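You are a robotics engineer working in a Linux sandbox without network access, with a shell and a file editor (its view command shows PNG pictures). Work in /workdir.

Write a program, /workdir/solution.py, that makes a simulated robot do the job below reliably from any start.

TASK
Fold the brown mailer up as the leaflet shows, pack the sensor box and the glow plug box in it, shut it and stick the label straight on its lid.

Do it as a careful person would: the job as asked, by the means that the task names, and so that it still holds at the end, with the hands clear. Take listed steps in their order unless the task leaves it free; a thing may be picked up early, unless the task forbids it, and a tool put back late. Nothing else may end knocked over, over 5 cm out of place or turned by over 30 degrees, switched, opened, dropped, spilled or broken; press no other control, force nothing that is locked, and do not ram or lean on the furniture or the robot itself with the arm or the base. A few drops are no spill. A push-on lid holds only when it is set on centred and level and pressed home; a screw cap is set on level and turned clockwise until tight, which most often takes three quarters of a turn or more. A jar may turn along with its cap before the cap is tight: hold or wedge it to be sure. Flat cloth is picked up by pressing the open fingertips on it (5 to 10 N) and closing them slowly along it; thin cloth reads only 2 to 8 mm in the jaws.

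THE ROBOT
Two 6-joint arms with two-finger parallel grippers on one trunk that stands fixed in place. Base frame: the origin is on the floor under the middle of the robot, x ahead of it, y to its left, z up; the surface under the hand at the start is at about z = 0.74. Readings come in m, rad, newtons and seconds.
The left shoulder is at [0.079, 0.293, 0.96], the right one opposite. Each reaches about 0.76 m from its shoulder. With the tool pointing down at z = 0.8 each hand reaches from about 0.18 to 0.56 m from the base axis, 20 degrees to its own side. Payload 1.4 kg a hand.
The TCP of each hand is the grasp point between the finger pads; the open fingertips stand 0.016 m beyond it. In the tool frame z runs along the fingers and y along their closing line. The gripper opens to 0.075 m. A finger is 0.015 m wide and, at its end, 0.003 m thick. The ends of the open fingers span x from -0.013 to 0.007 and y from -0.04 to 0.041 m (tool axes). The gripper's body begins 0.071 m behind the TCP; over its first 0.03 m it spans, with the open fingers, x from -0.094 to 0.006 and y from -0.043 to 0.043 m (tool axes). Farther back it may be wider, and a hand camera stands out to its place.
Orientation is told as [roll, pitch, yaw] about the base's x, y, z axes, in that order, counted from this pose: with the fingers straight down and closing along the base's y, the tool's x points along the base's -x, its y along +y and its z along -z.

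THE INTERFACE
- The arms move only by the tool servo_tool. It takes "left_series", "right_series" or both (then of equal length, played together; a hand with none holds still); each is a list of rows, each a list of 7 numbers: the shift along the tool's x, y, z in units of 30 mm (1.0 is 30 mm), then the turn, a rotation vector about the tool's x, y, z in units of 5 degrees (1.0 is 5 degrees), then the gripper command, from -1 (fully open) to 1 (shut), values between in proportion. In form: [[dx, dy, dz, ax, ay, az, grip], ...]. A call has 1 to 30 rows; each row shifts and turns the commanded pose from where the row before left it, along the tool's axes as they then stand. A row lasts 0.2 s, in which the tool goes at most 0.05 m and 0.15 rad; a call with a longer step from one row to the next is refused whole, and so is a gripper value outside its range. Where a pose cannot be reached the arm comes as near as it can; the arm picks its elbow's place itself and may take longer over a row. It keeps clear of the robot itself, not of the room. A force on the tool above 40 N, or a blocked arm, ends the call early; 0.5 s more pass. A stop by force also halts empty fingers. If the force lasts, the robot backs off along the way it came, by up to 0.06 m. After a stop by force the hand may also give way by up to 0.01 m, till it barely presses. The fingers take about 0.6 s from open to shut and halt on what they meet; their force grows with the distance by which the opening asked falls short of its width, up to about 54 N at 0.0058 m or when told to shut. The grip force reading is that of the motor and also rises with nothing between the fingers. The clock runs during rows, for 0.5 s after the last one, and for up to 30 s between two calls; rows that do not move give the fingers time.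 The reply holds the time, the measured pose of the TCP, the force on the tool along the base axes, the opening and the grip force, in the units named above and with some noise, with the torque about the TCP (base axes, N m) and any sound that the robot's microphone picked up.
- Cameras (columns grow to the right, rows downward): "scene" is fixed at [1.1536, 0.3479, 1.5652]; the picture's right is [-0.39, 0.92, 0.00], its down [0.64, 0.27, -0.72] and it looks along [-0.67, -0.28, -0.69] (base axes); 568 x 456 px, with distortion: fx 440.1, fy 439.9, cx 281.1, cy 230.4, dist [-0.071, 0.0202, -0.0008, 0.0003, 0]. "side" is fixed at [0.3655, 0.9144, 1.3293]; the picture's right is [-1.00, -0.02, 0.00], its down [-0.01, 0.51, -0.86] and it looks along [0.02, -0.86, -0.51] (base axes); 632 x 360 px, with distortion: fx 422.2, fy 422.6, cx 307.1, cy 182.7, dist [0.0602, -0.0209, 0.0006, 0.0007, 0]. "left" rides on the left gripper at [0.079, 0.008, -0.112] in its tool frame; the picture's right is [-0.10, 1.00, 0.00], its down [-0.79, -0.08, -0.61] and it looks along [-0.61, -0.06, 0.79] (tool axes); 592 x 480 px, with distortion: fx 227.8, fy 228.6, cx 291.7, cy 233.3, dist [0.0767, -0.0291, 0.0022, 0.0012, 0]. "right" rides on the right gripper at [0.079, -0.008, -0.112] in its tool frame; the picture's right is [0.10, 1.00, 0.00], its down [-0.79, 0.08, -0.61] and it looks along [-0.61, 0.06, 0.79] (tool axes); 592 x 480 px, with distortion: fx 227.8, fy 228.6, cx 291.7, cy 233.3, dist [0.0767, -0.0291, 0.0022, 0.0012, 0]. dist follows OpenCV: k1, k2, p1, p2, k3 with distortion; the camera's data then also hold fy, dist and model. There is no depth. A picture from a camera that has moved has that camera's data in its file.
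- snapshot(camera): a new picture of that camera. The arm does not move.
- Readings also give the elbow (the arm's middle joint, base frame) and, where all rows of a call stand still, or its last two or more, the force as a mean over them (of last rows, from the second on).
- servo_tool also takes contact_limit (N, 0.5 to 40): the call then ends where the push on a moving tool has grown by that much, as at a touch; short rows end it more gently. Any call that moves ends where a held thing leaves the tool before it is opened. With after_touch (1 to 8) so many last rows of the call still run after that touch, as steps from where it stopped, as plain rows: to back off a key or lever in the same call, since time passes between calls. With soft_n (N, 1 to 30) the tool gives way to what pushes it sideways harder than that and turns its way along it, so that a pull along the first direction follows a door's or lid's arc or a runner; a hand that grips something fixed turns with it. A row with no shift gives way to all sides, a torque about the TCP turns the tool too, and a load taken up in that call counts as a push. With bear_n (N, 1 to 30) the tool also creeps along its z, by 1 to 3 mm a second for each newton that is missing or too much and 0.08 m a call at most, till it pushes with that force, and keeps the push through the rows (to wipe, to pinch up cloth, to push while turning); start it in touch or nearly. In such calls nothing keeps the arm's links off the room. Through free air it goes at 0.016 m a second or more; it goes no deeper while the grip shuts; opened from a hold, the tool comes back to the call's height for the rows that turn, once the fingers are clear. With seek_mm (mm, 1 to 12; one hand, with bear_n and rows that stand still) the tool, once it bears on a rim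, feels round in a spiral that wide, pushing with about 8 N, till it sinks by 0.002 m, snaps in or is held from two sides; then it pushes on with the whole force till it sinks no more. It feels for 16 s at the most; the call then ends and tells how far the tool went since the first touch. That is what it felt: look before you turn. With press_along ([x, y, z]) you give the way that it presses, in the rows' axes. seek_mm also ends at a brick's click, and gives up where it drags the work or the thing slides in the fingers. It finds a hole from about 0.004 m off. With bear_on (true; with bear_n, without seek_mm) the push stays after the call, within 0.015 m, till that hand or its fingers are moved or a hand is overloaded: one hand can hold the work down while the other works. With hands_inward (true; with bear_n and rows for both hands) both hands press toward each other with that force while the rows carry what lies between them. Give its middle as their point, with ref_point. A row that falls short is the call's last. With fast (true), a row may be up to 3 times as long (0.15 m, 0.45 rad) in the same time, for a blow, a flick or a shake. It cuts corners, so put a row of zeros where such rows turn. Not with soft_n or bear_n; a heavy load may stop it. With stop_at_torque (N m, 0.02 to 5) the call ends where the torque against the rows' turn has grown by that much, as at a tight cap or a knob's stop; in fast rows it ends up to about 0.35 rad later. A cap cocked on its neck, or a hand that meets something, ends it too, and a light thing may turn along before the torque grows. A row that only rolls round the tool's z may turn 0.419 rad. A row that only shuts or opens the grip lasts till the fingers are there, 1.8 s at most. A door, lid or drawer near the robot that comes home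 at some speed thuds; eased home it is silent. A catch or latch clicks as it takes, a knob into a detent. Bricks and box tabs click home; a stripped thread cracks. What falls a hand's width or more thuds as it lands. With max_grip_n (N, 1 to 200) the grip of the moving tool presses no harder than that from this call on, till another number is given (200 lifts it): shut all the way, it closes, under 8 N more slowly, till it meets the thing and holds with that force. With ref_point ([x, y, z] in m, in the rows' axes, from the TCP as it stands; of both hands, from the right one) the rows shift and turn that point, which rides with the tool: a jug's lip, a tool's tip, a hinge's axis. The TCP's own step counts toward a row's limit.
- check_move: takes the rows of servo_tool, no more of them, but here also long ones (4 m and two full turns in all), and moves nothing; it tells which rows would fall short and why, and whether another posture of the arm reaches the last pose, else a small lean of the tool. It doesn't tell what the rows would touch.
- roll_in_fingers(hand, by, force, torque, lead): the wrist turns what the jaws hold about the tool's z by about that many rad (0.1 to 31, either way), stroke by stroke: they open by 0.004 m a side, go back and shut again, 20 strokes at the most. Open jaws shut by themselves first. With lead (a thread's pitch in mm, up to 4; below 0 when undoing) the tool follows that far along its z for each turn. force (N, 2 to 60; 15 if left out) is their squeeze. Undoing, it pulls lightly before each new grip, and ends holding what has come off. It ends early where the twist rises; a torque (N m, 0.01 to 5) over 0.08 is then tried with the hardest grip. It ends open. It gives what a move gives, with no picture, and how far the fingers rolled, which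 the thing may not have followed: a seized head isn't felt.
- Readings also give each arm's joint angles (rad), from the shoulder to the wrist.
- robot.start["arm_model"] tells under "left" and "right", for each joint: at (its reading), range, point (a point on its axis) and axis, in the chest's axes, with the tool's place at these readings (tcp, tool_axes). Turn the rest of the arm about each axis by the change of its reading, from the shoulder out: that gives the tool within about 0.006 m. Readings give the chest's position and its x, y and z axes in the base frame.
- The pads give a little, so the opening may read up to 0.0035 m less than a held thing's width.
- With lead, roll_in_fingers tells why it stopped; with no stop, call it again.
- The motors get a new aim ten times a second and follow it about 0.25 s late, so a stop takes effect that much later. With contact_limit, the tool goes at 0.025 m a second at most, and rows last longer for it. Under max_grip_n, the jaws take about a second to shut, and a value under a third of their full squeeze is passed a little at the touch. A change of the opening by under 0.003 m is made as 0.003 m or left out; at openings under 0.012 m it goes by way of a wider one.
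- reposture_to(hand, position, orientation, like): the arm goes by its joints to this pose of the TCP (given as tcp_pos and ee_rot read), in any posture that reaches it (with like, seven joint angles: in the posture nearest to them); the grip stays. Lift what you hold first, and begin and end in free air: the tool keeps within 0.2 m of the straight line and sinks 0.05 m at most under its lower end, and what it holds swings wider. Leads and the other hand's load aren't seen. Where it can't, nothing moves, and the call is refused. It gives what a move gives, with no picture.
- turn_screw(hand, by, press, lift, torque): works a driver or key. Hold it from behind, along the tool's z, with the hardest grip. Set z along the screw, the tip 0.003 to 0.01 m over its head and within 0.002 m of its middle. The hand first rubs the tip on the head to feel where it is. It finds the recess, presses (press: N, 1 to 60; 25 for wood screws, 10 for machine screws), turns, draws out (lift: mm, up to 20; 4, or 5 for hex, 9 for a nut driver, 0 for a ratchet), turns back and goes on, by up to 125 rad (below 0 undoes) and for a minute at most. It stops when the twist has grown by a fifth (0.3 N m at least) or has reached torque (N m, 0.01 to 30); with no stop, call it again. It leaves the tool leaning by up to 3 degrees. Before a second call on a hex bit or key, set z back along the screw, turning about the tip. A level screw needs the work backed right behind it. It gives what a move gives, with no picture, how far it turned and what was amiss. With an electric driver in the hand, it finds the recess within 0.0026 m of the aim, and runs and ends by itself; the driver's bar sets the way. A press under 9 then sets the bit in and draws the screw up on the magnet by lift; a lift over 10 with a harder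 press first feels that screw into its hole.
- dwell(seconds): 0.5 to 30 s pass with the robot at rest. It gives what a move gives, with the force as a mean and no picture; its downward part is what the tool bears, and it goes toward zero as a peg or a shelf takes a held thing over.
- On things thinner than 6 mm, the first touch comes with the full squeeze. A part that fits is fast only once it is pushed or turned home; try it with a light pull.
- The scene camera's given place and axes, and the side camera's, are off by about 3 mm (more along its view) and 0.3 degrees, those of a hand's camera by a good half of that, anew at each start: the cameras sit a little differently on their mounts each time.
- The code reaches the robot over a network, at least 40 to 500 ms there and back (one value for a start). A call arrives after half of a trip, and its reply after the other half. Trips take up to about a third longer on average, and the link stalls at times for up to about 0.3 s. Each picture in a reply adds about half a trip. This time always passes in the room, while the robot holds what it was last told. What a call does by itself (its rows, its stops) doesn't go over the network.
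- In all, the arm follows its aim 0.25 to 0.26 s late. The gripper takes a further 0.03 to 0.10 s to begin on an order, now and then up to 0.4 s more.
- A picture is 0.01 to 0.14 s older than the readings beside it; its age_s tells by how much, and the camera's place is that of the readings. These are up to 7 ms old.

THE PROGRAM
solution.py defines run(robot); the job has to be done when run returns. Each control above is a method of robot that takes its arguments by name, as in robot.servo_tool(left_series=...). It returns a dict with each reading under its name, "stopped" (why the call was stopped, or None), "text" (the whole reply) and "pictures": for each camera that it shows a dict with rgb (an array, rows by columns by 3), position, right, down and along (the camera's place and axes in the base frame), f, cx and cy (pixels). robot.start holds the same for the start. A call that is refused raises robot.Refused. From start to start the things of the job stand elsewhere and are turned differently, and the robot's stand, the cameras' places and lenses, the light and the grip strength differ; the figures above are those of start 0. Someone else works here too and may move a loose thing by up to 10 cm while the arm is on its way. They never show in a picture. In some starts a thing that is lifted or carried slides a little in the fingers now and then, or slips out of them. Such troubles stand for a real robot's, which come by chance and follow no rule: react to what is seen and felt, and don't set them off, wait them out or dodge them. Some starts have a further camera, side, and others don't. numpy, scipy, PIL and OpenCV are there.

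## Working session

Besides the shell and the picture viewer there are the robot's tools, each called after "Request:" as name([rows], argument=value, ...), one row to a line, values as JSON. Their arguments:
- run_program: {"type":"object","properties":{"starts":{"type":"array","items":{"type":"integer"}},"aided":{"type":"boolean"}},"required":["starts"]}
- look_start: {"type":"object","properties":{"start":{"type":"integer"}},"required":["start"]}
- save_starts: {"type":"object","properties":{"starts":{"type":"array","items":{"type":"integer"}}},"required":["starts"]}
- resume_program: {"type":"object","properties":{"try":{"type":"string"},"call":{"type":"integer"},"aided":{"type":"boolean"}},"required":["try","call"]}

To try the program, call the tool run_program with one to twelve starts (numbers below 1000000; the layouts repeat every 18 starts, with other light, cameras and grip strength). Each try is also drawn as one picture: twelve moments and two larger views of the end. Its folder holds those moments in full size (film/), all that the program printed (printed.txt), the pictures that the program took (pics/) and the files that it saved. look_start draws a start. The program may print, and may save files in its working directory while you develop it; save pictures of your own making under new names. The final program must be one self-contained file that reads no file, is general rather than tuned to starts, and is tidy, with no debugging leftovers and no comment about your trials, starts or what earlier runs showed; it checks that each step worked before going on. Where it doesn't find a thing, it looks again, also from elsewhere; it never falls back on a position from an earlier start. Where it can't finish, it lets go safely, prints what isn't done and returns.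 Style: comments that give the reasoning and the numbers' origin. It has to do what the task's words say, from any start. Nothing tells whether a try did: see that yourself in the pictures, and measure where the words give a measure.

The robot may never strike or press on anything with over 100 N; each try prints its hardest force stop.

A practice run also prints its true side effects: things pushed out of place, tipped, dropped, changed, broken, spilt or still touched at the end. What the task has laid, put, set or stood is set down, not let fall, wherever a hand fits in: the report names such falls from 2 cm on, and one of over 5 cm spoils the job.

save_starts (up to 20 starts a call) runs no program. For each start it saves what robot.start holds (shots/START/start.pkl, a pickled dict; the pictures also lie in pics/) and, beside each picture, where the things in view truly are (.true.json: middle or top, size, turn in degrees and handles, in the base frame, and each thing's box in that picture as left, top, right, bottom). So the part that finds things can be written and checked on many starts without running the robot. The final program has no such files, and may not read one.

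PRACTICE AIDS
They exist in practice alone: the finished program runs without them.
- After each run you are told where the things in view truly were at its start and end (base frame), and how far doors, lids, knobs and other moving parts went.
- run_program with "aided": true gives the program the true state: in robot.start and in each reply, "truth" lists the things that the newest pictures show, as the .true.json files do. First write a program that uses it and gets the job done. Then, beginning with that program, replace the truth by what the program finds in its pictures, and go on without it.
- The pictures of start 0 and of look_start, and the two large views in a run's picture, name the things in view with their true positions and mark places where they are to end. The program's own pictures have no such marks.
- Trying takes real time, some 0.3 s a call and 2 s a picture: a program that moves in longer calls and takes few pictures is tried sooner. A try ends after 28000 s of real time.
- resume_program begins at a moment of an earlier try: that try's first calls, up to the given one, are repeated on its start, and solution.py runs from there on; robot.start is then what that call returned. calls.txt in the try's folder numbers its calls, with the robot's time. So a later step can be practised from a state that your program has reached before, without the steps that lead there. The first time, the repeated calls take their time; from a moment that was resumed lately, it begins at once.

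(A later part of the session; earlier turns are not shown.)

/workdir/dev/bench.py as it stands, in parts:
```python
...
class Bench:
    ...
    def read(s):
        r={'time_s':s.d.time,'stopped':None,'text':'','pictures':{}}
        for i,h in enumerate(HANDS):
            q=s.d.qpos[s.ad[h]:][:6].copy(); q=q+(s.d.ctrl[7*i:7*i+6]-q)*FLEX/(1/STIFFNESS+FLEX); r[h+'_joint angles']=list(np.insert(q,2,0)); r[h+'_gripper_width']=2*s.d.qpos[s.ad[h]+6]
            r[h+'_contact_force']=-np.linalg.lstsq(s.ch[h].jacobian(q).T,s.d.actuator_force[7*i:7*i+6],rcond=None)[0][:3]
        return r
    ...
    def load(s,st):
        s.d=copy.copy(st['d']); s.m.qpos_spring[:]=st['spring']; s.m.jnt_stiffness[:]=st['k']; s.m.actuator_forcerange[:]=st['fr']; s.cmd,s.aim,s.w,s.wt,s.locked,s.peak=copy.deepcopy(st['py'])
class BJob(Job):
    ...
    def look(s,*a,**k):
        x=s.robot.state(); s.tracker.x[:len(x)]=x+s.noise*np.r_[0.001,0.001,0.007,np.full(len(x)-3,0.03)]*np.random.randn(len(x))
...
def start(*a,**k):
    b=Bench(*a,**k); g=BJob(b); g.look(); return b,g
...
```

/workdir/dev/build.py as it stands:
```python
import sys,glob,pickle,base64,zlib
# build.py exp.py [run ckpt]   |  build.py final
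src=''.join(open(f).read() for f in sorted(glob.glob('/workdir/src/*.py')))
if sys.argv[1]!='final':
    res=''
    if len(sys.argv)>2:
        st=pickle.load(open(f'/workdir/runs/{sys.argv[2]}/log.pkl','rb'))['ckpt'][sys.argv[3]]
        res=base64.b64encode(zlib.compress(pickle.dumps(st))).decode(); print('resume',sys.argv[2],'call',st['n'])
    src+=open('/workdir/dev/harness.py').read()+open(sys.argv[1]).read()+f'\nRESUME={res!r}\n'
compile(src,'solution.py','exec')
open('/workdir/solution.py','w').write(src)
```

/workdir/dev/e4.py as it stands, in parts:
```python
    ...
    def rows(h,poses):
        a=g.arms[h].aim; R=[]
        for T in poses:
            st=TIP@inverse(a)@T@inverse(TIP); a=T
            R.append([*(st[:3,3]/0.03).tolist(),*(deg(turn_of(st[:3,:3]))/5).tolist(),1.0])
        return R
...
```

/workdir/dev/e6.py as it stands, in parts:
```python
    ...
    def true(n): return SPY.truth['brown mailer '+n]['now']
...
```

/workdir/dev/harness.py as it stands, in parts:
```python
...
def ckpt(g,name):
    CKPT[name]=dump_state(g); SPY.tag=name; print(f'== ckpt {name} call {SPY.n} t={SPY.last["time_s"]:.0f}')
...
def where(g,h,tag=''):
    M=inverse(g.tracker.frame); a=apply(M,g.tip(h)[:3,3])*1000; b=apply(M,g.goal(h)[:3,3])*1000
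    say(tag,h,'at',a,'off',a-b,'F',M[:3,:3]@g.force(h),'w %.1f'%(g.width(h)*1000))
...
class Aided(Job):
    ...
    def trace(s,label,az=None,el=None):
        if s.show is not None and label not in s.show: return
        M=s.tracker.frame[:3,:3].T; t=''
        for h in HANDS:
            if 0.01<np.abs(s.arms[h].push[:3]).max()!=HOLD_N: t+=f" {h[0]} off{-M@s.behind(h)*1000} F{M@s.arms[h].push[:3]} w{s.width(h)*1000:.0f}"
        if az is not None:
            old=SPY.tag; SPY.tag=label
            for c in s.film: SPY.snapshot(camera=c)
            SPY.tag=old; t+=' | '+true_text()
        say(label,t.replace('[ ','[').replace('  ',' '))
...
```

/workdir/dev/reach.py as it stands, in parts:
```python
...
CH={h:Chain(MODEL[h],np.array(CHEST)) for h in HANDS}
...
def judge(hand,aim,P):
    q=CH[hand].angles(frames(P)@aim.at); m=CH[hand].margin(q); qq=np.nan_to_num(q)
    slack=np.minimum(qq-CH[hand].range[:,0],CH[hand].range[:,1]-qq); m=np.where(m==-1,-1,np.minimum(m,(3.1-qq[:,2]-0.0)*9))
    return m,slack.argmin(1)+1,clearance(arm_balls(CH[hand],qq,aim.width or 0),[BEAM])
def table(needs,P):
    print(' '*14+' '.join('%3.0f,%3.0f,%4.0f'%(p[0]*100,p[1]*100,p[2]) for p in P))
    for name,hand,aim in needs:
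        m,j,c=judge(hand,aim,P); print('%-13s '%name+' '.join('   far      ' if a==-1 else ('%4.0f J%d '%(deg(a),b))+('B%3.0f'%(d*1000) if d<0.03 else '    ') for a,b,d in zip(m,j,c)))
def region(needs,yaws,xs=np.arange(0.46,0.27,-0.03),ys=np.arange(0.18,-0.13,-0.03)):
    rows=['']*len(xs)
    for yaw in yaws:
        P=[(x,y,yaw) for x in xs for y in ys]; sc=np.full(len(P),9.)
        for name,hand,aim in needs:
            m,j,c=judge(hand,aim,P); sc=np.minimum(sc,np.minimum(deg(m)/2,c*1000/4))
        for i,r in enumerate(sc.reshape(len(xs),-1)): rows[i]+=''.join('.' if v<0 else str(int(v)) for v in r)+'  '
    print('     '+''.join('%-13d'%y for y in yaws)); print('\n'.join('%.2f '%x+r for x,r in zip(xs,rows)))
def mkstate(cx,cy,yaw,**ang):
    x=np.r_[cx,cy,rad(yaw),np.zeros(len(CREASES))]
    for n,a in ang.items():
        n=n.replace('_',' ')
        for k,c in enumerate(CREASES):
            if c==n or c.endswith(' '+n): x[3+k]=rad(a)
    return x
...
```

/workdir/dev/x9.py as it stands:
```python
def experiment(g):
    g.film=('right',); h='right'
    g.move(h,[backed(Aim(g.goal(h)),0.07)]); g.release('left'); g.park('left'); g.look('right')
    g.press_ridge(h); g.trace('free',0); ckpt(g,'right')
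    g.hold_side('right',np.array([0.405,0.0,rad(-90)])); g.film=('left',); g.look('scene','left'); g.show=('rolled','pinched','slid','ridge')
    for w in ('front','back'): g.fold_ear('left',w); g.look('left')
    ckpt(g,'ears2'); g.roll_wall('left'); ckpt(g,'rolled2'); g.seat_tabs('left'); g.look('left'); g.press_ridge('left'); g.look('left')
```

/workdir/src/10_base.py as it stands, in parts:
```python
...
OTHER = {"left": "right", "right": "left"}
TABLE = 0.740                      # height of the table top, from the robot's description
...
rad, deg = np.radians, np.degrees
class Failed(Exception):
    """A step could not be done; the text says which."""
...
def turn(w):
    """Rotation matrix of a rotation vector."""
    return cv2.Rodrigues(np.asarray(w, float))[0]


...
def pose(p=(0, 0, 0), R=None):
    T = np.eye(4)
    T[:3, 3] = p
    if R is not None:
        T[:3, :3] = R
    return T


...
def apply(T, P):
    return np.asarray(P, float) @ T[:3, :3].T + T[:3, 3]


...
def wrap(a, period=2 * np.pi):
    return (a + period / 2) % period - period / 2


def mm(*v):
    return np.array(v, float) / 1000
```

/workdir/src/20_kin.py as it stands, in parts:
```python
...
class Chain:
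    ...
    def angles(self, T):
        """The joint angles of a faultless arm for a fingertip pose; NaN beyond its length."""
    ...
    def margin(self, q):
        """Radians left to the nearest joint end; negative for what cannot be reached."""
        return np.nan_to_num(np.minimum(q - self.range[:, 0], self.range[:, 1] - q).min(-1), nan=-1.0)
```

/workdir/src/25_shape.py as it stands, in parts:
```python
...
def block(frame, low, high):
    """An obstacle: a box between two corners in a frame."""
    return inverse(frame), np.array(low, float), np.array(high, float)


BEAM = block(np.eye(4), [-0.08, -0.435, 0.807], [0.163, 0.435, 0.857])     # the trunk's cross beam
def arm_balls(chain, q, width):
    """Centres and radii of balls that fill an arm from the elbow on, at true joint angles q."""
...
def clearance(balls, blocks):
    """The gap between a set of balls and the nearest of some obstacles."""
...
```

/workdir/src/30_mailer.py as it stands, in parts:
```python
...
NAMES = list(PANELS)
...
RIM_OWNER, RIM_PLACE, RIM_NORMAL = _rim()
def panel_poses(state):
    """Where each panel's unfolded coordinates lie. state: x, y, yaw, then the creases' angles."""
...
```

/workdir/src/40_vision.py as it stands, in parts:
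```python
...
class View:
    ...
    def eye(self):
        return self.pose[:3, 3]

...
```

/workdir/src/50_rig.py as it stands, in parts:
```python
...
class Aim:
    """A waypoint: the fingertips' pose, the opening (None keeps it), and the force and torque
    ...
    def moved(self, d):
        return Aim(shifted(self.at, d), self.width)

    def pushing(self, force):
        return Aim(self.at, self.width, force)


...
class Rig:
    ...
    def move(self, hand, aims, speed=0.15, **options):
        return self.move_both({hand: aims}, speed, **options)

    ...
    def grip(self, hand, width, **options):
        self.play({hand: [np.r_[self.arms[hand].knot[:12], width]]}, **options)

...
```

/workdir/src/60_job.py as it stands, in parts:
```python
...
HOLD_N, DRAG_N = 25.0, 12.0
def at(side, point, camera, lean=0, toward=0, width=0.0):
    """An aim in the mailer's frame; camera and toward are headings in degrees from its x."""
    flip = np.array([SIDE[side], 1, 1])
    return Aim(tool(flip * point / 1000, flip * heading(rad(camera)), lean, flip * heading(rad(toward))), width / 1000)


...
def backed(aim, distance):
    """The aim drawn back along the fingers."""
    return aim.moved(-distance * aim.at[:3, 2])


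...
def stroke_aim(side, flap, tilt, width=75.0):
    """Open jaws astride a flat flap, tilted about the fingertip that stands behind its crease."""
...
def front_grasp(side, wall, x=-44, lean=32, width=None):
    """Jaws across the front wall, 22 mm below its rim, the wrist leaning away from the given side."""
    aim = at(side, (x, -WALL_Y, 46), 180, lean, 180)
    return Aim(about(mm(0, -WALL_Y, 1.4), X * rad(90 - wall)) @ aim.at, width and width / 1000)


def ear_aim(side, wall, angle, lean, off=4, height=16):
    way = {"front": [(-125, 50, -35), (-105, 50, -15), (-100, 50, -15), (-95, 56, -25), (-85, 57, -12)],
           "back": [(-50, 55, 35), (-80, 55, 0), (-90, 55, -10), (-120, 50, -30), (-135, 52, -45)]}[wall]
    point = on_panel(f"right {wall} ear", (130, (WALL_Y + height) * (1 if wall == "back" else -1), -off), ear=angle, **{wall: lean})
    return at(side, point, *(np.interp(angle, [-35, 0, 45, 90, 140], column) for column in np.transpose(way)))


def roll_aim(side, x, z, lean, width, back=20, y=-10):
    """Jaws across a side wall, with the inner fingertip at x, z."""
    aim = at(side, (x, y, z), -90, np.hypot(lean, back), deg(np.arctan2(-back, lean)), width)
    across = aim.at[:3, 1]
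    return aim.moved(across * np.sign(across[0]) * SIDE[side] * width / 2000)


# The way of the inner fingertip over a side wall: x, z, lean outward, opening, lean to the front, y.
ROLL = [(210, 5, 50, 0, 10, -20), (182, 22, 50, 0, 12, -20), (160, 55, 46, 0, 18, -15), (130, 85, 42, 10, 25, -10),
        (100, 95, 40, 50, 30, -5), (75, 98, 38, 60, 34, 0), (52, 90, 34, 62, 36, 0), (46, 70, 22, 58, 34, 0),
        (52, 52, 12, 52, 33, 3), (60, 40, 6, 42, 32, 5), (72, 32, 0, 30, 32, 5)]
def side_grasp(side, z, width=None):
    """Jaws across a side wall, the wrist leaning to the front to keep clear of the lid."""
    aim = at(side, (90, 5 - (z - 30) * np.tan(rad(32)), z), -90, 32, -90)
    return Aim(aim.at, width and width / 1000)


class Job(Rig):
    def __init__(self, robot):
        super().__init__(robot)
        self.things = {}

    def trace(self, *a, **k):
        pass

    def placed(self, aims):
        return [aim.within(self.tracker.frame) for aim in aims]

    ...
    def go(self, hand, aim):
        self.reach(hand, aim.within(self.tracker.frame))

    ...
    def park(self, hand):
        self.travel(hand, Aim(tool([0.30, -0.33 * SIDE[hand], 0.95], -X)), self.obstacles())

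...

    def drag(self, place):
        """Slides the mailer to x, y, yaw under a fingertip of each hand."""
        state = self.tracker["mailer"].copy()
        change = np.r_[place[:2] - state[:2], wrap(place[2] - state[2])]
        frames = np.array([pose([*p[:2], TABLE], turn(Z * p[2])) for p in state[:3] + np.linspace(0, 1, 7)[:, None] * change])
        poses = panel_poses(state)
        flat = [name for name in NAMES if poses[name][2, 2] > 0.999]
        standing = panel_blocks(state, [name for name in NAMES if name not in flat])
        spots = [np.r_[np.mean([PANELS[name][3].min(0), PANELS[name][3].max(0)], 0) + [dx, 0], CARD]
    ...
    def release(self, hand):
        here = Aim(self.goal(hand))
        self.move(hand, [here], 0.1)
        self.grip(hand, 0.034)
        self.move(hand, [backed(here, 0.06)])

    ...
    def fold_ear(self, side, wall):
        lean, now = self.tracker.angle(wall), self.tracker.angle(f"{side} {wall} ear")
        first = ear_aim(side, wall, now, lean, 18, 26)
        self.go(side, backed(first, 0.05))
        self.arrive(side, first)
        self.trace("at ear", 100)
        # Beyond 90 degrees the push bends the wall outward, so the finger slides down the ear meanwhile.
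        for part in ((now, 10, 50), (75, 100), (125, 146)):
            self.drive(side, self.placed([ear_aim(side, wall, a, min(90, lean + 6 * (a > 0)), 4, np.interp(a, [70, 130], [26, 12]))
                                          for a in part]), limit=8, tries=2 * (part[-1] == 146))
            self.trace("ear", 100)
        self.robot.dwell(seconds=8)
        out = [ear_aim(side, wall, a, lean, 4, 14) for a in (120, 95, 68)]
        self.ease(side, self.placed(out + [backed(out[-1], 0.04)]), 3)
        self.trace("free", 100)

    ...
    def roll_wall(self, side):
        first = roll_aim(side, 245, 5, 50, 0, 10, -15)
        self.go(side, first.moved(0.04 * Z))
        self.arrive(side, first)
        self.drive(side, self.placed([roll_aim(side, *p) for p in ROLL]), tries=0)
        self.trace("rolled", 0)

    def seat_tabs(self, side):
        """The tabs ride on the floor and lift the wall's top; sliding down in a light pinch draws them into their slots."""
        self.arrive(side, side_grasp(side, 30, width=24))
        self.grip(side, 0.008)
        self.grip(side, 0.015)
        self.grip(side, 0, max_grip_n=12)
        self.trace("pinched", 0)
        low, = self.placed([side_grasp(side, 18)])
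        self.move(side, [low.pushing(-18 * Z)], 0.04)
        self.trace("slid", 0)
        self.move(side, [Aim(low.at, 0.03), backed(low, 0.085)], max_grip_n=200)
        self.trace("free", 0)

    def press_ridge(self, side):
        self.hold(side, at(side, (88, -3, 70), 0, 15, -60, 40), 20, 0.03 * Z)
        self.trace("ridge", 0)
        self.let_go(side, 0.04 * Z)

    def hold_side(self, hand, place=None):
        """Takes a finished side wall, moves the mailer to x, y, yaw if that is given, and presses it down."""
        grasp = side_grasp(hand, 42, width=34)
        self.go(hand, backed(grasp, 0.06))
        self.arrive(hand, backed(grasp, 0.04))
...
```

View /workdir/tmp/a.png

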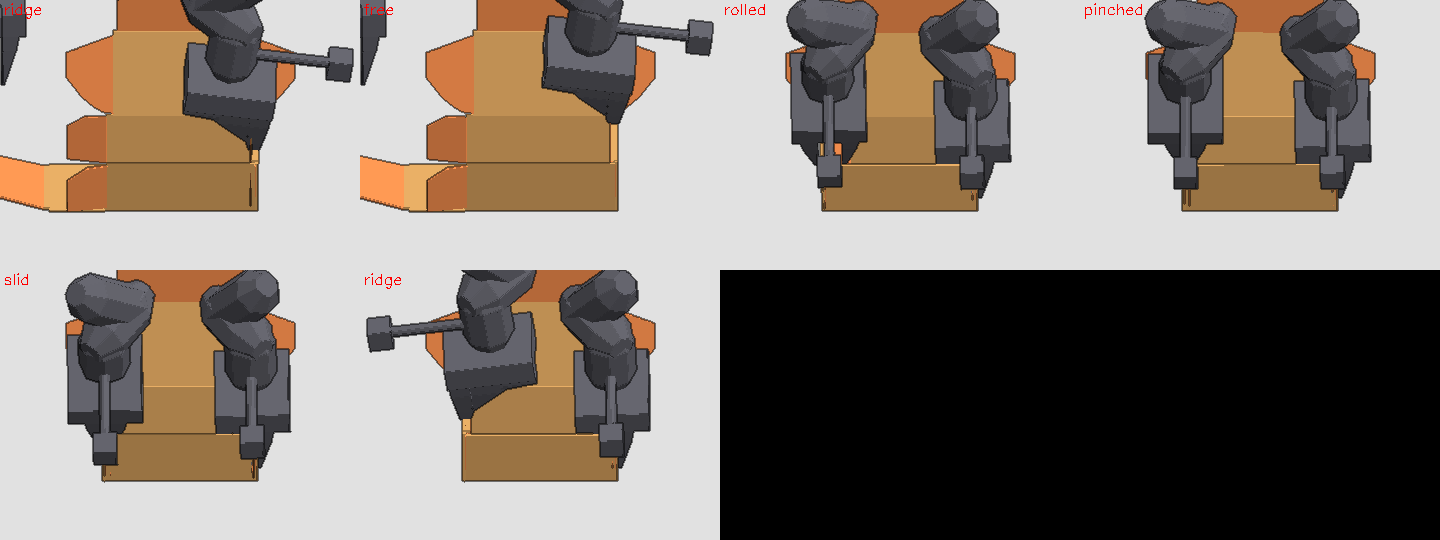

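```bash
cd /workdir && sed -i 's/at(side, (88, -3, 70), 0, 15, -60, 40)/at(side, (88, 0, 70), 0, 0, 0, 36)/' src/60_job.py && python3 dev/build.py dev/x9.py 039_start1 end
```

```text
resume 039_start1 call 336
```

Request:
resume_program(try="039_start1", call=336, aided=true)

```text
start 1: the program ran to its end; ended at 512 s after 46 calls; force stops 0; side effects: po mailer right side is still touched; po mailer right inner is still touched; picture: runs/041_start1/film.png
truly, at the start (base frame, m): brown mailer middle [0.471, 0.086, 0.741], turned -44.0 degrees; sensor box middle [0.391, 0.435, 0.75], turned 142.0 degrees; brown mailer inside top [0.473, 0.089, 0.743], turned -44.0 degrees; glow plug box middle [0.525, 0.424, 0.749], turned 44.0 degrees; label middle [0.477, -0.326, 0.815], turned -94.0 degrees; brown mailer front wall middle [0.41, 0.024, 0.741], turned to 0.0 degrees (shut 90.0, open 0.0); brown mailer left front ear middle [0.329, 0.103, 0.741], turned to -0.0 degrees (shut 90.0, open 0.0); brown mailer left inner wall middle [0.326, 0.225, 0.741], turned to 0.0 degrees (shut 90.0, open 0.0); brown mailer left wall top middle [0.353, 0.2, 0.741], turned to 0.0 degrees (shut 90.0, open 0.0); brown mailer left outer wall middle [0.379, 0.174, 0.741], turned to -0.0 degrees (shut 90.0, open 0.0); brown mailer left back ear middle [0.448, 0.227, 0.741], turned to 0.0 degrees (shut 90.0, open 0.0); brown mailer right front ear middle [0.493, -0.055, 0.741], turned to -0.0 degrees (shut 90.0, open 0.0); brown mailer left lid wing middle [0.514, 0.285, 0.741], turned to 0.0 degrees (shut 90.0, open 0.0); brown mailer back wall middle [0.531, 0.149, 0.741], turned to -0.0 degrees (shut 90.0, open 0.0); brown mailer right outer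 wall middle [0.562, -0.002, 0.741], turned to -0.0 degrees (shut 90.0, open 0.0); brown mailer right wall top middle [0.589, -0.027, 0.741], turned to 0.0 degrees (shut 90.0, open 0.0)
truly, at the end (base frame, m): brown mailer middle [0.405, 0.001, 0.742], turned -90.0 degrees; sensor box middle [0.391, 0.435, 0.75], turned 142.0 degrees; brown mailer inside top [0.409, 0.001, 0.743], turned -90.0 degrees; glow plug box middle [0.537, 0.412, 0.749], turned 46.0 degrees; label middle [0.477, -0.326, 0.815], turned -94.0 degrees; brown mailer right wall top middle [0.405, -0.089, 0.809], turned to 83.2 degrees (shut 90.0, open 0.0); brown mailer right inner wall middle [0.405, -0.086, 0.776], turned to 97.2 degrees (shut 90.0, open 0.0); brown mailer right outer wall middle [0.405, -0.092, 0.775], turned to 89.9 degrees (shut 90.0, open 0.0); brown mailer right front ear middle [0.374, -0.089, 0.774], turned to 89.5 degrees (shut 90.0, open 0.0); brown mailer right back ear middle [0.436, -0.089, 0.774], turned to 89.5 degrees (shut 90.0, open 0.0); brown mailer left wall top middle [0.405, 0.165, 0.742], turned to -0.3 degrees (shut 90.0, open 0.0); brown mailer left inner wall middle [0.405, 0.2, 0.752], turned to 17.5 degrees (shut 90.0, open 0.0); brown mailer left outer wall middle [0.405, 0.128, 0.742], turned to 0.5 degrees (shut 90.0, open 0.0); brown mailer left front ear middle [0.374, 0.091, 0.774], turned to 89.7 degrees (shut 90.0, open 0.0); brown mailer front wall middle [0.35, 0.001, 0.775], turned to 88.4 degrees (shut 90.0, open 0.0); brown mailer right lid wing middle [0.476, -0.106, 0.859], turned to -1.3 degrees (shut 90.0, open 0.0)
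truly, parts that move: brown mailer front wall turns from 90 (shut) to 0 (open) degrees: 0 at the start, 0 to 88.5 on the way, 88.4 at the end; brown mailer left front ear turns from 90 (shut) to 0 (open) degrees: -0 at the start, -11.1 to 151.2 on the way, 89.7 at the end; brown mailer left inner wall turns from 90 (shut) to 0 (open) degrees: 0 at the start, 0 to 17.5 on the way, 17.5 at the end; brown mailer left wall top turns from 90 (shut) to 0 (open) degrees: 0 at the start, -0.3 to 0 on the way, -0.3 at the end; brown mailer left outer wall turns from 90 (shut) to 0 (open) degrees: -0 at the start, -0 to 0.5 on the way, 0.5 at the end; brown mailer left back ear turns from 90 (shut) to 0 (open) degrees: 0 at the start, -12.8 to 0 on the way, -12.8 at the end; brown mailer right front ear turns from 90 (shut) to 0 (open) degrees: -0 at the start, -0 to 89.5 on the way, 89.5 at the end; brown mailer left lid wing turns from 90 (shut) to 0 (open) degrees: 0 at the start, 0 to 0.1 on the way, 0.1 at the end
[342 t=462] look 0.55 (401,93,-91) front=88 back=82 lid=-14 tuck=20 LFE=-11 LBE=-13 LI=18 RFE=90 RBE=90 RW=-1 RO=90 RT=75 RI=104 err [-0.6  0.2] 0.2
   [347] !!  heard: click, click
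[348 t=470] ridge  r off[-2.1 0.2 1.7] F[ 0.  0. -20.] w37 | RT=80 RI=99
[350 t=472] free  | back=88 RT=84 RI=96
== ckpt right call 350 t=472
[362 t=486] look 0.75 (405,1,-90) RI=97 err [0.9 0.9] 0.4
[382 t=512] look 0.47 LFE=90 err [3.7 0.8] 0.4
Traceback (most recent call last):
  File "solution.py", line 1204, in fold_ear
    self.go(side, backed(first, 0.05))
    ~~~~~~~^^^^^^^^^^^^^^^^^^^^^^^^^^^
  File "solution.py", line 1000, in go
    self.reach(hand, aim.within(self.tracker.frame))
    ~~~~~~~~~~^^^^^^^^^^^^^^^^^^^^^^^^^^^^^^^^^^^^^^
  File "solution.py", line 1005, in reach
    self.travel(hand, aim, self.obstacles())
    ~~~~~~~~~~~^^^^^^^^^^^^^^^^^^^^^^^^^^^^^
  File "solution.py", line 870, in travel
    raise Failed(f"the {hand} hand cannot reach where it has to go")
<run_path>.Failed: the left hand cannot reach where it has to go
== ckpt end call 382 t=512
```

```bash
cd /workdir && cat > tmp/s3.py <<'EOF'
import sys; sys.path.insert(0,'/workdir/dev')
from reach import *
s='right'; N=[]
for w in ('front','back'):
    f=ear_aim(s,w,-13,85,18,26); N+=[(w+' pre',s,backed(f,0.05)),(w+' first',s,f)]+[(w+str(a),s,ear_aim(s,w,a,88,4,14)) for a in (45,90,146)]+[(w+' out',s,backed(ear_aim(s,w,68,88,4,14),0.04))]
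N+=[('roll0',s,roll_aim(s, 245, 5, 50, 0, 10, -15))]+[('roll%d'%p[0],s,roll_aim(s,*p)) for p in ROLL[1::2]]+[('grasp',s,backed(side_grasp(s,18),0.085)),('ridge',s,at(s,(88,0,110),0))]
N+=[('holdF','left',front_grasp(s,89)),('holdS','left',backed(side_grasp('left',42),0.06))]
table(N,[(0.405,0.093,-90),(0.405,0,-90),(0.37,0,-90),(0.37,0.05,-90),(0.37,0,-105),(0.37,-0.05,-115),(0.34,0.05,-90)])
region(N,(-75,-90,-105,-120,-135))
EOF
python3 tmp/s3.py
```

```text
               40,  9, -90  40,  0, -90  37,  0, -90  37,  5, -90  37,  0,-105  37, -5,-115  34,  5, -90
front pre       23 J3 B 18   23 J3 B 18   15 J3 B  9   13 J3 B  9  -33 J3 B  5    far          6 J3 B  9
front first     29 J3 B 20   25 J3 B 20   17 J3 B-15   18 J3 B-15    1 J3 B-24  -46 J4 B-24   11 J3 B-24
front45         48 J3        42 J5        36 J3        37 J3        17 J3 B -1    6 J3 B-27   29 J3 B 17
front90         44 J3        38 J3        30 J3        32 J3        15 J3 B  4    3 J4 B-16   25 J3 B 16
front146        49 J5        40 J5        38 J3        41 J3        24 J3 B 14   14 J3 B -5   34 J3 B 23
front out       41 J3        40 J3        31 J3        30 J3        11 J3 B-15   -0 J3 B-29   23 J3 B  7
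back pre        18 J4         far         15 J4        24 J4        33 J5        33 J5        32 J4     
back first      32 J4        16 J4        29 J4        33 J5        33 J5        33 J5        33 J5     
back45          41 J5        35 J5        36 J5        39 J5        33 J3        21 J3 B 25   39 J5     
back90          50 J3        44 J3        35 J3        38 J3        20 J3        10 J3 B 26   31 J3     
back146         35 J6        39 J3        31 J3        36 J3        22 J3        13 J3        30 J3     
back out        49 J5        41 J5        41 J5        40 J3        19 J3 B 25    8 J3 B -3   33 J3     
roll0           39 J5        37 J5        37 J5        37 J5        25 J3 B-17   16 J3 B-30   37 J5     
roll182         43 J5        38 J5        37 J5        40 J3        18 J3 B -9    7 J3 B-43   32 J3 B 29
roll130         44 J3        40 J3        31 J3        33 J3        15 J3 B  9    5 J3 B  2   26 J3 B 24
roll75          45 J3        36 J3        28 J3        32 J3        17 J3 B 14    8 J3 B -4   26 J3 B 21
roll46          57 J3        43 J3        35 J3        43 J3        32 J3 B 21   24 J3 B 12   37 J3 B 15
roll60          70 J5        53 J3        46 J3        55 J3        46 J3 B 30   38 J3 B 23   50 J3 B 19
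grasp           61 J4        52 J3        46 J3        56 J3        51 J3 B 26   46 J3 B 25   52 J3 B 24
ridge           12 J4        26 J4        29 J4        25 J4        30 J4        34 J4        28 J4     
holdF           47 J3        55 J3        47 J3        41 J3        49 J6        43 J6        35 J3     
holdS           39 J3        52 J3        46 J3        38 J3        46 J3        56 J3        33 J3 B 27
     -75          -90          -105         -120         -135         
0.46 ...........  ...........  ....355553.  ....0000..0  ...........  
0.43 ...........  ...........  ...00000000  ...........  ...........  
0.40 ...........  ..23330....  ...........  ...........  ...........  
0.37 ...........  ...........  ...........  ...........  ...........  
0.34 ...........  ...........  ...........  ...........  ...........  
0.31 ...........  ...........  ...........  ...........  ...........  
0.28 ...........  ...........  ...........  ...........  ...........  
```

```bash
cd /workdir && python3 - <<'EOF'
s=open('src/60_job.py').read()
s=s.replace('''class Job(Rig):''','''def frames_at(places):
    """The mailer's frames for rows of x, y, yaw."""
    frames = np.tile(np.eye(4), (len(places), 1, 1))
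    frames[:, :3, :3] = Rotation.from_rotvec(places[:, 2:] * Z).as_matrix()
    frames[:, :3, 3] = np.c_[places[:, :2], np.full(len(places), TABLE)]
    return frames


def side_needs(side):
    """The hardest poses in making one side wall."""
    aims = [stroke_aim(side, "inner", tilt)[0] for tilt in (0, 40)]
    for wall in ("front", "back"):
        first = ear_aim(side, wall, -13, 85, 18, 26)
        aims += [backed(first, 0.04), first, ear_aim(side, wall, 146, 88), backed(ear_aim(side, wall, 68, 88), 0.04)]
    aims += [roll_aim(side, *ROLL_START)] + [roll_aim(side, *p) for p in ROLL[1::2]]
    return [(side, aim) for aim in aims + [backed(side_grasp(side, 18), 0.085), ridge_aim(side).moved(0.04 * Z)]]


class Job(Rig):''')
s=s.replace('''ROLL = [''','''ROLL_START = (245, 5, 50, 0, 10, -15)
ROLL = [''').replace("first = roll_aim(side, 245, 5, 50, 0, 10, -15)","first = roll_aim(side, *ROLL_START)")
s=s.replace("self.hold(side, at(side, (88, 0, 70), 0, 0, 0, 36), 20, 0.03 * Z)","self.hold(side, ridge_aim(side), 22, 0.03 * Z)")
s=s.replace('''def frames_at(''','''def ridge_aim(side):
    return at(side, (88, 0, 70), 0, 8, 0, 36)


def frames_at(''')
s=s.replace('''    def drag(self, place):''','''    def choose_place(self, needs, yaws, avoid=None):
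        """The x, y, yaw that leaves the arms and the mailer most room for these (hand, aim) pairs."""
        state = self.tracker["mailer"]
        places = np.stack(np.meshgrid(np.arange(0.34, 0.5, 0.01), np.arange(-0.16, 0.21, 0.02), rad(yaws)), -1).reshape(-1, 3)
        things = list(self.things.values()) if avoid is None else avoid
        poses = panel_poses(np.r_[0, 0, 0, state[3:]])
        rim = np.array([apply(poses[NAMES[k]], p) for k, p in zip(RIM_OWNER[::3], RIM_PLACE[::3])]) - TABLE * Z
        frames = frames_at(places)
        score = np.minimum(1, clearance((rim @ frames[:, :3, :3].transpose(0, 2, 1) + frames[:, None, :3, 3], 0), things) / 0.03)
        for hand, aim in needs:
            keep = np.flatnonzero(score > 0)
            q = self.chains[hand].angles(frames[keep] @ aim.at)
            balls = arm_balls(self.chains[hand], np.nan_to_num(q), aim.width or 0)
            score[keep] = np.min([score[keep], self.chains[hand].margin(q) / 0.4, clearance(balls, [BEAM]) / 0.035,
                                  clearance(balls, things) / 0.03], 0)
        way = np.linalg.norm(places[:, :2] - state[:2], axis=1) + 0.1 * np.abs(wrap(places[:, 2] - state[2]))
        best = np.argmax(np.where(score > 0, score - 0.5 * way, -1))
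        if score[best] <= 0:
            raise Failed("there is no room to work on the mailer")
        self.room = score[best]
        return places[best]

    def drag(self, place):''')
s=s.replace("first = ear_aim(side, wall, now, lean, 18, 26)\n        self.go(side, backed(first, 0.05))","first = ear_aim(side, wall, now, lean, 18, 26)\n        self.go(side, backed(first, 0.04))")
open('src/60_job.py','w').write(s)
EOF
cat tmp/lay.py | head -40; cat > tmp/s3.py <<'EOF'
import sys; sys.path.insert(0,'/workdir/dev')
from reach import *
b,g=start((0.402,0.093,-91),{'front':87,'back':83,'lid':-14,'tuck':18,'inner':16,'ear':-12})
for st in range(18):
    T={t['name']:t for f in glob.glob(f'/workdir/shots/{st}/pics/*.true.json') for t in (lambda j:j if isinstance(j,list) else j['things'])(json.load(open(f)))}
    t=T['label']; g.things={'feeder':block(pose(t['centre'],turn(Z*rad(t['yaw']))),mm(-42,-62,-75),mm(105,62,12))}
    out=[]
    for side,hold in (('right',front_grasp('right',89)),('left',backed(side_grasp('right',42),0.06))):
        g.tracker.x[:20]=mkstate(0.41,0.06,-90,front=87,back=83,lid=-14,tuck=18,**({'right_outer':90,'right_top':90,'right_inner':90,'right_front_ear':90,'right_back_ear':90} if side=='left' else {}))[:20] if 0 else g.tracker.x[:20]
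        x=mkstate(0.41,0.06,-90,front=87,back=83,lid=-14,tuck=18,**({'right_outer':90,'right_top':90,'right_inner':90,'right_front_ear':90,'right_back_ear':90} if side=='left' else {})); g.tracker.x[:len(x)]=x
        t0=time.time(); p=g.choose_place(side_needs(side)+[(OTHER[side],hold)],np.arange(-115,-64,5)); out.append('%s (%.2f %.2f %.0f) %.2f %.1fs'%(side,p[0],p[1],deg(p[2]),g.room,time.time()-t0))
    print(st,*out)
EOF
python3 tmp/s3.py
```

```text
import sys; sys.path.insert(0,'/workdir/dev')
from lib import *
ims=[]
for s in range(18):
    st=pickle.load(open(f'shots/{s}/start.pkl','rb')); v=View('scene',st['pictures']['scene'],None); c=0.004
    xs=np.arange(0.9,0.05,-c); ys=np.arange(0.65,-0.65,-c); P=np.stack([*np.meshgrid(xs,ys,indexing='ij'),np.full((len(xs),len(ys)),TABLE)],-1); uv=v.project(P).astype('f4')
    im=cv2.remap(v.rgb[:,:,::-1],uv[...,0],uv[...,1],cv2.INTER_LINEAR)
    px=lambda p:(int((0.65-p[1])/c),int((0.9-p[0])/c))
    for x in (0.2,0.4,0.6):
        for y in (-0.4,-0.2,0,0.2,0.4): cv2.circle(im,px((x,y)),1,(0,0,255),-1)
    T={t['name']:t for f in glob.glob(f'shots/{s}/pics/*.true.json') for t in json.load(open(f))['things']}
    l=T['label']; a=rad(l['yaw']); F=pose(l['centre'],turn(Z*a)); cv2.polylines(im,[np.array([px(p) for p in apply(F,mm(-28,-40,0)*np.array([[1,1,1],[-1,1,1],[-1,-1,1],[1,-1,1]]))])],True,(255,0,0))
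    cv2.putText(im,str(s),(3,14),0,0.5,(0,0,255),2); ims.append(im)
grid(ims,4)
0 right (0.46 0.04 -100) 0.95 0.5s left (0.49 -0.00 -75) 0.99 0.5s
1 right (0.41 0.14 -90) 0.55 0.4s left (0.49 -0.00 -75) 0.99 0.7s
2 right (0.46 0.04 -100) 0.95 0.7s left (0.49 -0.00 -75) 0.99 0.6s
3 right (0.40 0.16 -90) 0.05 0.3s left (0.49 -0.00 -75) 0.99 0.4s
4 right (0.44 0.10 -95) 0.61 0.3s left (0.49 -0.00 -75) 0.99 0.6s
5 right (0.44 0.08 -95) 0.85 0.5s left (0.49 -0.00 -75) 0.99 0.5s
6 right (0.42 0.14 -95) 0.37 0.3s left (0.49 -0.00 -75) 0.99 0.5sTraceback (most recent call last):
  File "/workdir/tmp/s3.py", line 11, in <module>
    t0=time.time(); p=g.choose_place(side_needs(side)+[(OTHER[side],hold)],np.arange(-115,-64,5)); out.append('%s (%.2f %.2f %.0f) %.2f %.1fs'%(side,p[0],p[1],deg(p[2]),g.room,time.time()-t0))
                      ~~~~~~~~~~~~~~^^^^^^^^^^^^^^^^^^^^^^^^^^^^^^^^^^^^^^^^^^^^^^^^^^^^^^^^^^^^^
  File "/workdir/src/60_job.py", line 183, in choose_place
    raise Failed("there is no room to work on the mailer")
lib.Failed: there is no room to work on the mailer
```

```bash
cd /workdir && cat >> dev/reach.py <<'EOF'
def truth_of(st): return {t['name']:t for f in glob.glob(f'/workdir/shots/{st}/pics/*.true.json') for t in json.load(open(f))['things']}
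def feeder_of(st):
    t=truth_of(st)['label']; return block(pose(t['centre'],turn(Z*rad(t['yaw']))),mm(-42,-62,-75),mm(105,62,12))
def table2(needs,P,things):
    print('   '+' '.join('%3.0f,%3.0f,%4.0f    '%(p[0]*100,p[1]*100,p[2]) for p in P))
    for k,(hand,aim) in enumerate(needs):
        m,j,c=judge(hand,aim,P); f=clearance(arm_balls(CH[hand],np.nan_to_num(CH[hand].angles(frames(P)@aim.at)),aim.width or 0),things)
        if min(m.min()/0.35,c.min()/0.03,f.min()/0.03)<1: print('%2d '%k+' '.join('   far          ' if a==-1 else ('%3.0f J%d '%(deg(a),b) if a<0.35 else ' '*7)+('B%3.0f'%(d*1000) if d<0.03 else '    ')+(' F%3.0f'%(e*1000) if e<0.03 else '     ') for a,b,d,e in zip(m,j,c,f)))
EOF
cat > tmp/s3.py <<'EOF'
import sys; sys.path.insert(0,'/workdir/dev')
from reach import *
for st in range(18):
    t=truth_of(st)['label']; print(st,np.round(t['centre'][:2],2),t['yaw'],end='; ')
print()
N=side_needs('right')+[('left',front_grasp('right',89)),('left',backed(side_grasp('left',42),0.06))]
table2(N,[(0.40,0.16,-90),(0.40,0.2,-90),(0.42,0.22,-90),(0.40,0.24,-80),(0.43,0.2,-100),(0.38,0.26,-75)],[feeder_of(7)])
EOF
python3 tmp/s3.py
```

```text
0 [ 0.5  -0.43] -101.0; 1 [ 0.48 -0.33] -94.0; 2 [ 0.33 -0.43] -103.0; 3 [ 0.38 -0.27] -92.0; 4 [ 0.37 -0.36] -97.0; 5 [ 0.4  -0.41] -106.0; 6 [ 0.42 -0.3 ] -55.0; 7 [ 0.46 -0.19] -115.0; 8 [ 0.24 -0.45] -70.0; 9 [ 0.52 -0.3 ] -128.0; 10 [ 0.31 -0.5 ] -87.0; 11 [ 0.32 -0.33] -101.0; 12 [ 0.52 -0.31] -56.0; 13 [ 0.5  -0.37] -68.0; 14 [ 0.43 -0.22] -110.0; 15 [ 0.42 -0.32] -85.0; 16 [ 0.32 -0.41] -119.0; 17 [ 0.32 -0.41] -89.0; 
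    40, 16, -90      40, 20, -90      42, 22, -90      40, 24, -80      43, 20,-100      38, 26, -75    
 1  12 J4              far              far              far              far              far          
 2        B 11             B 11             B 28                              B  9                      
 3        B 15             B 15                                               B 15                      
 5             F 30                                                                                     
 6             F 10             F 29    far              far                       F 24    far          
 7             F 10                     far              far                               far          
 9             F 23                                                                                     
10             F-48             F-31             F-21             F  4             F-26             F 20
11             F -6             F 18             F 27                                                   
17   8 J4              far              far              far              far              far          
18                                                                      14 J6                           
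```

```bash
cd /workdir && cat > dev/x9.py <<'EOF'
def experiment(g):
    g.hold_side('right',np.array([0.465,0.0,rad(-77)])); g.film=('left',); g.look('scene','left'); g.show=('rolled','pinched','slid','ridge')
    for w in ('front','back'): g.fold_ear('left',w); g.look('left')
    ckpt(g,'ears2'); g.roll_wall('left'); ckpt(g,'rolled2'); g.seat_tabs('left'); g.look('left'); g.press_ridge('left'); g.look('left')
    g.release('right'); g.press_ridge('right'); g.park('left'); g.park('right'); g.look()
EOF
python3 dev/build.py dev/x9.py 041_start1 right
```

```text
resume 041_start1 call 350
```

Request:
resume_program(try="041_start1", call=350, aided=true)

```text
start 1: the program ran to its end; ended at 578 s after 92 calls; force stops 1, the hardest at 59 N; side effects: po mailer right side is still touched; po mailer right inner is still touched; po mailer left inner is still touched; picture: runs/042_start1/film.png
truly, at the start (base frame, m): brown mailer middle [0.471, 0.086, 0.741], turned -44.0 degrees; sensor box middle [0.391, 0.435, 0.75], turned 142.0 degrees; brown mailer inside top [0.473, 0.089, 0.743], turned -44.0 degrees; glow plug box middle [0.525, 0.424, 0.749], turned 44.0 degrees; label middle [0.477, -0.326, 0.815], turned -94.0 degrees; brown mailer front wall middle [0.41, 0.024, 0.741], turned to 0.0 degrees (shut 90.0, open 0.0); brown mailer left front ear middle [0.329, 0.103, 0.741], turned to -0.0 degrees (shut 90.0, open 0.0); brown mailer left inner wall middle [0.326, 0.225, 0.741], turned to 0.0 degrees (shut 90.0, open 0.0); brown mailer left wall top middle [0.353, 0.2, 0.741], turned to 0.0 degrees (shut 90.0, open 0.0); brown mailer left outer wall middle [0.379, 0.174, 0.741], turned to -0.0 degrees (shut 90.0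, open 0.0); brown mailer left back ear middle [0.448, 0.227, 0.741], turned to 0.0 degrees (shut 90.0, open 0.0); brown mailer right front ear middle [0.493, -0.055, 0.741], turned to -0.0 degrees (shut 90.0, open 0.0); brown mailer left lid wing middle [0.514, 0.285, 0.741], turned to 0.0 degrees (shut 90.0, open 0.0); brown mailer back wall middle [0.531, 0.149, 0.741], turned to -0.0 degrees (shut 90.0, open 0.0); brown mailer right outer wall middle [0.562, -0.002, 0.741], turned to -0.0 degrees (shut 90.0, open 0.0); brown mailer right wall top middle [0.589, -0.027, 0.741], turned to 0.0 degrees (shut 90.0, open 0.0)
truly, at the end (base frame, m): brown mailer middle [0.47, 0.003, 0.742], turned -77.0 degrees; sensor box middle [0.391, 0.435, 0.75], turned 142.0 degrees; brown mailer inside top [0.473, 0.004, 0.744], turned -77.0 degrees; glow plug box middle [0.537, 0.412, 0.749], turned 46.0 degrees; label middle [0.477, -0.326, 0.815], turned -94.0 degrees; brown mailer right wall top middle [0.489, -0.085, 0.81], turned to 83.0 degrees (shut 90.0, open 0.0); brown mailer left outer wall middle [0.448, 0.094, 0.776], turned to 89.8 degrees (shut 90.0, open 0.0); brown mailer left inner wall middle [0.45, 0.086, 0.779], turned to 107.5 degrees (shut 90.0, open 0.0); brown mailer right inner wall middle [0.489, -0.082, 0.777], turned to 97.4 degrees (shut 90.0, open 0.0); brown mailer left front ear middle [0.419, 0.084, 0.775], turned to 89.5 degrees (shut 90.0, open 0.0); brown mailer right outer wall middle [0.49, -0.088, 0.776], turned to 89.8 degrees (shut 90.0, open 0.0); brown mailer right front ear middle [0.459, -0.092, 0.775], turned to 89.5 degrees (shut 90.0, open 0.0); brown mailer left wall top middle [0.448, 0.091, 0.811], turned to 69.5 degrees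 (shut 90.0, open 0.0); brown mailer front wall middle [0.416, -0.01, 0.775], turned to 88.6 degrees (shut 90.0, open 0.0); brown mailer right lid wing middle [0.56, -0.086, 0.861], turned to -1.3 degrees (shut 90.0, open 0.0); brown mailer back wall middle [0.522, 0.015, 0.777], turned to 88.5 degrees (shut 90.0, open 0.0)
truly, parts that move: brown mailer front wall turns from 90 (shut) to 0 (open) degrees: 0 at the start, 0 to 88.6 on the way, 88.6 at the end; brown mailer left front ear turns from 90 (shut) to 0 (open) degrees: -0 at the start, -11.1 to 147.4 on the way, 89.5 at the end; brown mailer left inner wall turns from 90 (shut) to 0 (open) degrees: 0 at the start, 0 to 111.2 on the way, 107.5 at the end; brown mailer left wall top turns from 90 (shut) to 0 (open) degrees: 0 at the start, -0.3 to 83.2 on the way, 69.5 at the end; brown mailer left outer wall turns from 90 (shut) to 0 (open) degrees: -0 at the start, -0 to 90.4 on the way, 89.8 at the end; brown mailer left back ear turns from 90 (shut) to 0 (open) degrees: 0 at the start, -12.8 to 142.7 on the way, 89.5 at the end; brown mailer right front ear turns from 90 (shut) to 0 (open) degrees: -0 at the start, -0 to 89.5 on the way, 89.5 at the end; brown mailer left lid wing turns from 90 (shut) to 0 (open) degrees: 0 at the start, 0 to 0.1 on the way, 0.1 at the end
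[363 t=487] look 0.84 (464,2,-77) front=88 back=88 lid=-14 tuck=20 LFE=-11 LBE=-13 LI=18 RFE=90 RBE=90 RW=-1 RO=90 RT=83 RI=98 err [0.7 0.7] 0.7
[382 t=512] look 0.46 LFE=87 err [3.3 0.5] 0.7
[403 t=540] look 0.51 LBE=84 err [1.2 0.3] 0.5
== ckpt ears2 call 403 t=540
[432 t=569] rolled  l off[1.3 -1.7 -0.9] F[-0.9 -1.  0.4] w30 r off[0.1 -3. -4.1] F[ 0.  0. -25.] w9 | LFE=89 LBE=89 LO=89 LT=82 LI=80
== ckpt rolled2 call 432 t=569
[439 t=575] pinched  l off[-0.2 -0.1 -2. ] F[-1.4 -0.9 2.8] w9 r off[-0. -3. -4.1] F[ 0.  0. -25.] w9 | LO=90 LT=69 LI=111
[441 t=577] slid  l off[-1.5 -7.5 4.9] F[ 0.  0. -18.] w9 r off[-0.1 -2.6 -4.4] F[ 0.  0. -25.] w9 | 
   [442] !! stopped in row 3 (left hand): the force on the tool passed its limit at 59 N (the readings are from after the stop); the commanded pose is now the measured one
Traceback (most recent call last):
  File "solution.py", line 831, in move
    return self.move_both({hand: aims}, speed, **options)
           ~~~~~~~~~~~~~~^^^^^^^^^^^^^^^^^^^^^^^^^^^^^^^^
  File "solution.py", line 834, in move_both
    return self.play({hand: self.plan(hand, aims, speed) for hand, aims in ways.items()}, **options)
           ~~~~~~~~~^^^^^^^^^^^^^^^^^^^^^^^^^^^^^^^^^^^^^^^^^^^^^^^^^^^^^^^^^^^^^^^^^^^^^^^^^^^^^^^^
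  File "solution.py", line 818, in play
    self.reading = self.robot.servo_tool(**series, **options)
                   ~~~~~~~~~~~~~~~~~~~~~^^^^^^^^^^^^^^^^^^^^^
  File "solution.py", line 1341, in call
    if STRICT and (r['stopped'] and 'force' in r['stopped'] or any('out of reach' in k for k in r)): s.log.append(e); raise RuntimeError('short')
                                                                                                                      ^^^^^^^^^^^^^^^^^^^^^^^^^^^
RuntimeError: short
== ckpt end call 442 t=578
```

```bash
cd /workdir && python3 - <<'EOF'
import pickle
for run,h,lo in (('042_start1','left',433),('039_start1','right',312)):
    D=pickle.load(open(f'runs/{run}/log.pkl','rb'))
    for e in D['log']:
        if e['n']>=lo and e['name']=='servo_tool':
            r=e['r']; rows=e['kw'].get(h+'_series')
            if rows: print(e['n'],len(rows),'ask %.1f'%((1-rows[-1][6])*37.5),e['kw'].get('max_grip_n'),'w %.1f'%(r[h+'_gripper_width']*1000),r[h+'_finger_force'],r[h+'_contact_force'],'t',r['time_s'],r['stopped'])
EOF
```

```text
433 1 ask 24.0 None w 23.7 0.6 [-1.5, -0.2, 2.7] t 569.9 None
434 1 ask 24.0 None w 23.9 0.8 [0.1, -1.9, 0.9] t 570.6 None
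435 1 ask 24.0 None w 23.9 0.5 [0.2, -3.1, 0.1] t 571.4 None
436 1 ask 8.0 None w 9.1 8.7 [-0.3, -1.6, 3.2] t 572.4 None
437 1 ask 15.0 None w 15.1 0.2 [-0.4, -2.1, 1.3] t 573.4 None
438 1 ask 0.0 12 w 8.6 36.8 [1.0, -2.4, 2.1] t 574.7 None
440 7 ask 0.0 None w 8.6 37.3 [-5.7, -1.8, 27.2] t 576.8 None
442 7 ask 30.0 200 w 22.9 0.1 [0.0, 0.4, -0.1] t 578.0 stopped in row 3 (left hand): the force on the tool passed its limit at 59 N (the readings are from after the stop); the commanded pose is now the measured one
312 1 ask 20.0 None w 19.8 0.0 [0.1, -0.1, 0.5] t 432.5 None
313 1 ask 20.0 None w 19.8 0.5 [1.0, 2.9, -3.1] t 433.3 None
314 1 ask 12.5 None w 13.3 1.3 [0.5, 0.0, 0.3] t 434.3 None
316 3 ask 12.5 None w 10.9 2.8 [-0.7, -1.2, 5.4] t 435.6 None
318 2 ask 12.5 None w 13.8 0.7 [-0.5, 0.8, -3.7] t 436.6 None
319 1 ask 20.0 None w 20.0 0.4 [1.3, 2.3, -1.9] t 437.4 None
320 1 ask 20.0 None w 20.0 0.1 [-0.9, -0.4, -1.5] t 438.2 None
321 1 ask 11.2 None w 11.7 3.4 [1.1, 2.0, 0.0] t 439.7 None
323 3 ask 11.2 None w 11.4 2.5 [0.9, 0.3, 4.3] t 441.0 None
325 2 ask 11.2 None w 11.2 1.3 [-0.4, 0.0, -0.8] t 442.5 stopped in row 2 (right hand): the held thing left the tool; the commanded pose is now the measured one
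327 1 ask 20.0 None w 20.3 0.0 [-1.2, -0.1, -0.8] t 444.7 None
328 1 ask 20.0 None w 20.3 0.2 [2.7, 4.4, -3.4] t 445.4 None
329 1 ask 10.0 None w 9.1 7.4 [2.0, 1.9, -1.2] t 446.2 None
331 3 ask 10.0 None w 9.4 2.4 [0.4, -0.4, 5.3] t 448.0 None
333 2 ask 10.0 None w 9.6 2.5 [1.8, 2.5, -3.4] t 449.1 None
334 1 ask 50.0 None w 49.4 0.1 [-0.5, -1.1, -0.1] t 450.7 None
```

```bash
cd /workdir && python3 - <<'EOF'
s=open('src/60_job.py').read()
i=s.index("    def seat_tabs(self, side):"); j=s.index("    def press_ridge(")
s=s[:i]+'''    def seat_tabs(self, side):
        """The tabs ride on the floor and lift the wall's top; sliding down in a light pinch draws them into their slots."""
        high, middle, low = self.placed([side_grasp(side, 38).moved(-z * Z) for z in (0, 0.008, 0.022)])
        for width in (0.0095, 0.009, 0.010, 0.0085, 0.0095, 0.008):
            self.move(side, [Aim(high.at, 0.02)], 0.06)
            self.move(side, [Aim(middle.at, width)], 0.04)
            squeeze = self.reading[side + "_finger_force"]
            self.trace(f"pinched {squeeze}", 0)
            if squeeze < 18:
                self.move(side, [low.pushing(-(4 + 1.3 * squeeze) * Z)], 0.04)
                self.trace("slid", 0)
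                self.move(side, [middle.moved(-0.008 * Z)])
            self.grip(side, 0.032)
            self.grip(side, 0.017)
            self.trace(f"test {self.reading[side + '_finger_force']}")
            if self.reading[side + "_finger_force"] < 3:
                break
        self.grip(side, 0.032)
        self.move(side, [backed(middle, 0.07)])
        self.trace("free", 0)

'''+s[j:]
open('src/60_job.py','w').write(s)
s=open('dev/bench.py').read()
s=s.replace("r[h+'_gripper_width']=2*s.d.qpos[s.ad[h]+6]","r[h+'_gripper_width']=2*s.d.qpos[s.ad[h]+6]; r[h+'_finger_force']=abs(s.d.actuator_force[7*i+6])/2")
open('dev/bench.py','w').write(s)
s=open('dev/harness.py').read()
s=s.replace("if 0.01<np.abs(s.arms[h].push[:3]).max()!=HOLD_N: t+=","if 0.01<np.abs(s.arms[h].push[:3]).max() and abs(s.arms[h].push[2]+HOLD_N)>0.01: t+=").replace("w{s.width(h)*1000:.0f}\"","\"").replace("        if az is not None:\n            old","        t+=' w%.1f/%.1f'%(s.width('left')*1000,s.width('right')*1000)\n        if az is not None:\n            old")
open('dev/harness.py','w').write(s)
EOF
cat > dev/x9.py <<'EOF'
def experiment(g):
    g.film=('left',); g.seat_tabs('left'); g.look('left'); g.press_ridge('left'); g.look('left')
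    g.release('right'); g.park('left'); g.press_ridge('right'); g.park('right'); g.look()
EOF
python3 dev/build.py dev/x9.py 042_start1 rolled2
```

```text
resume 042_start1 call 432
```

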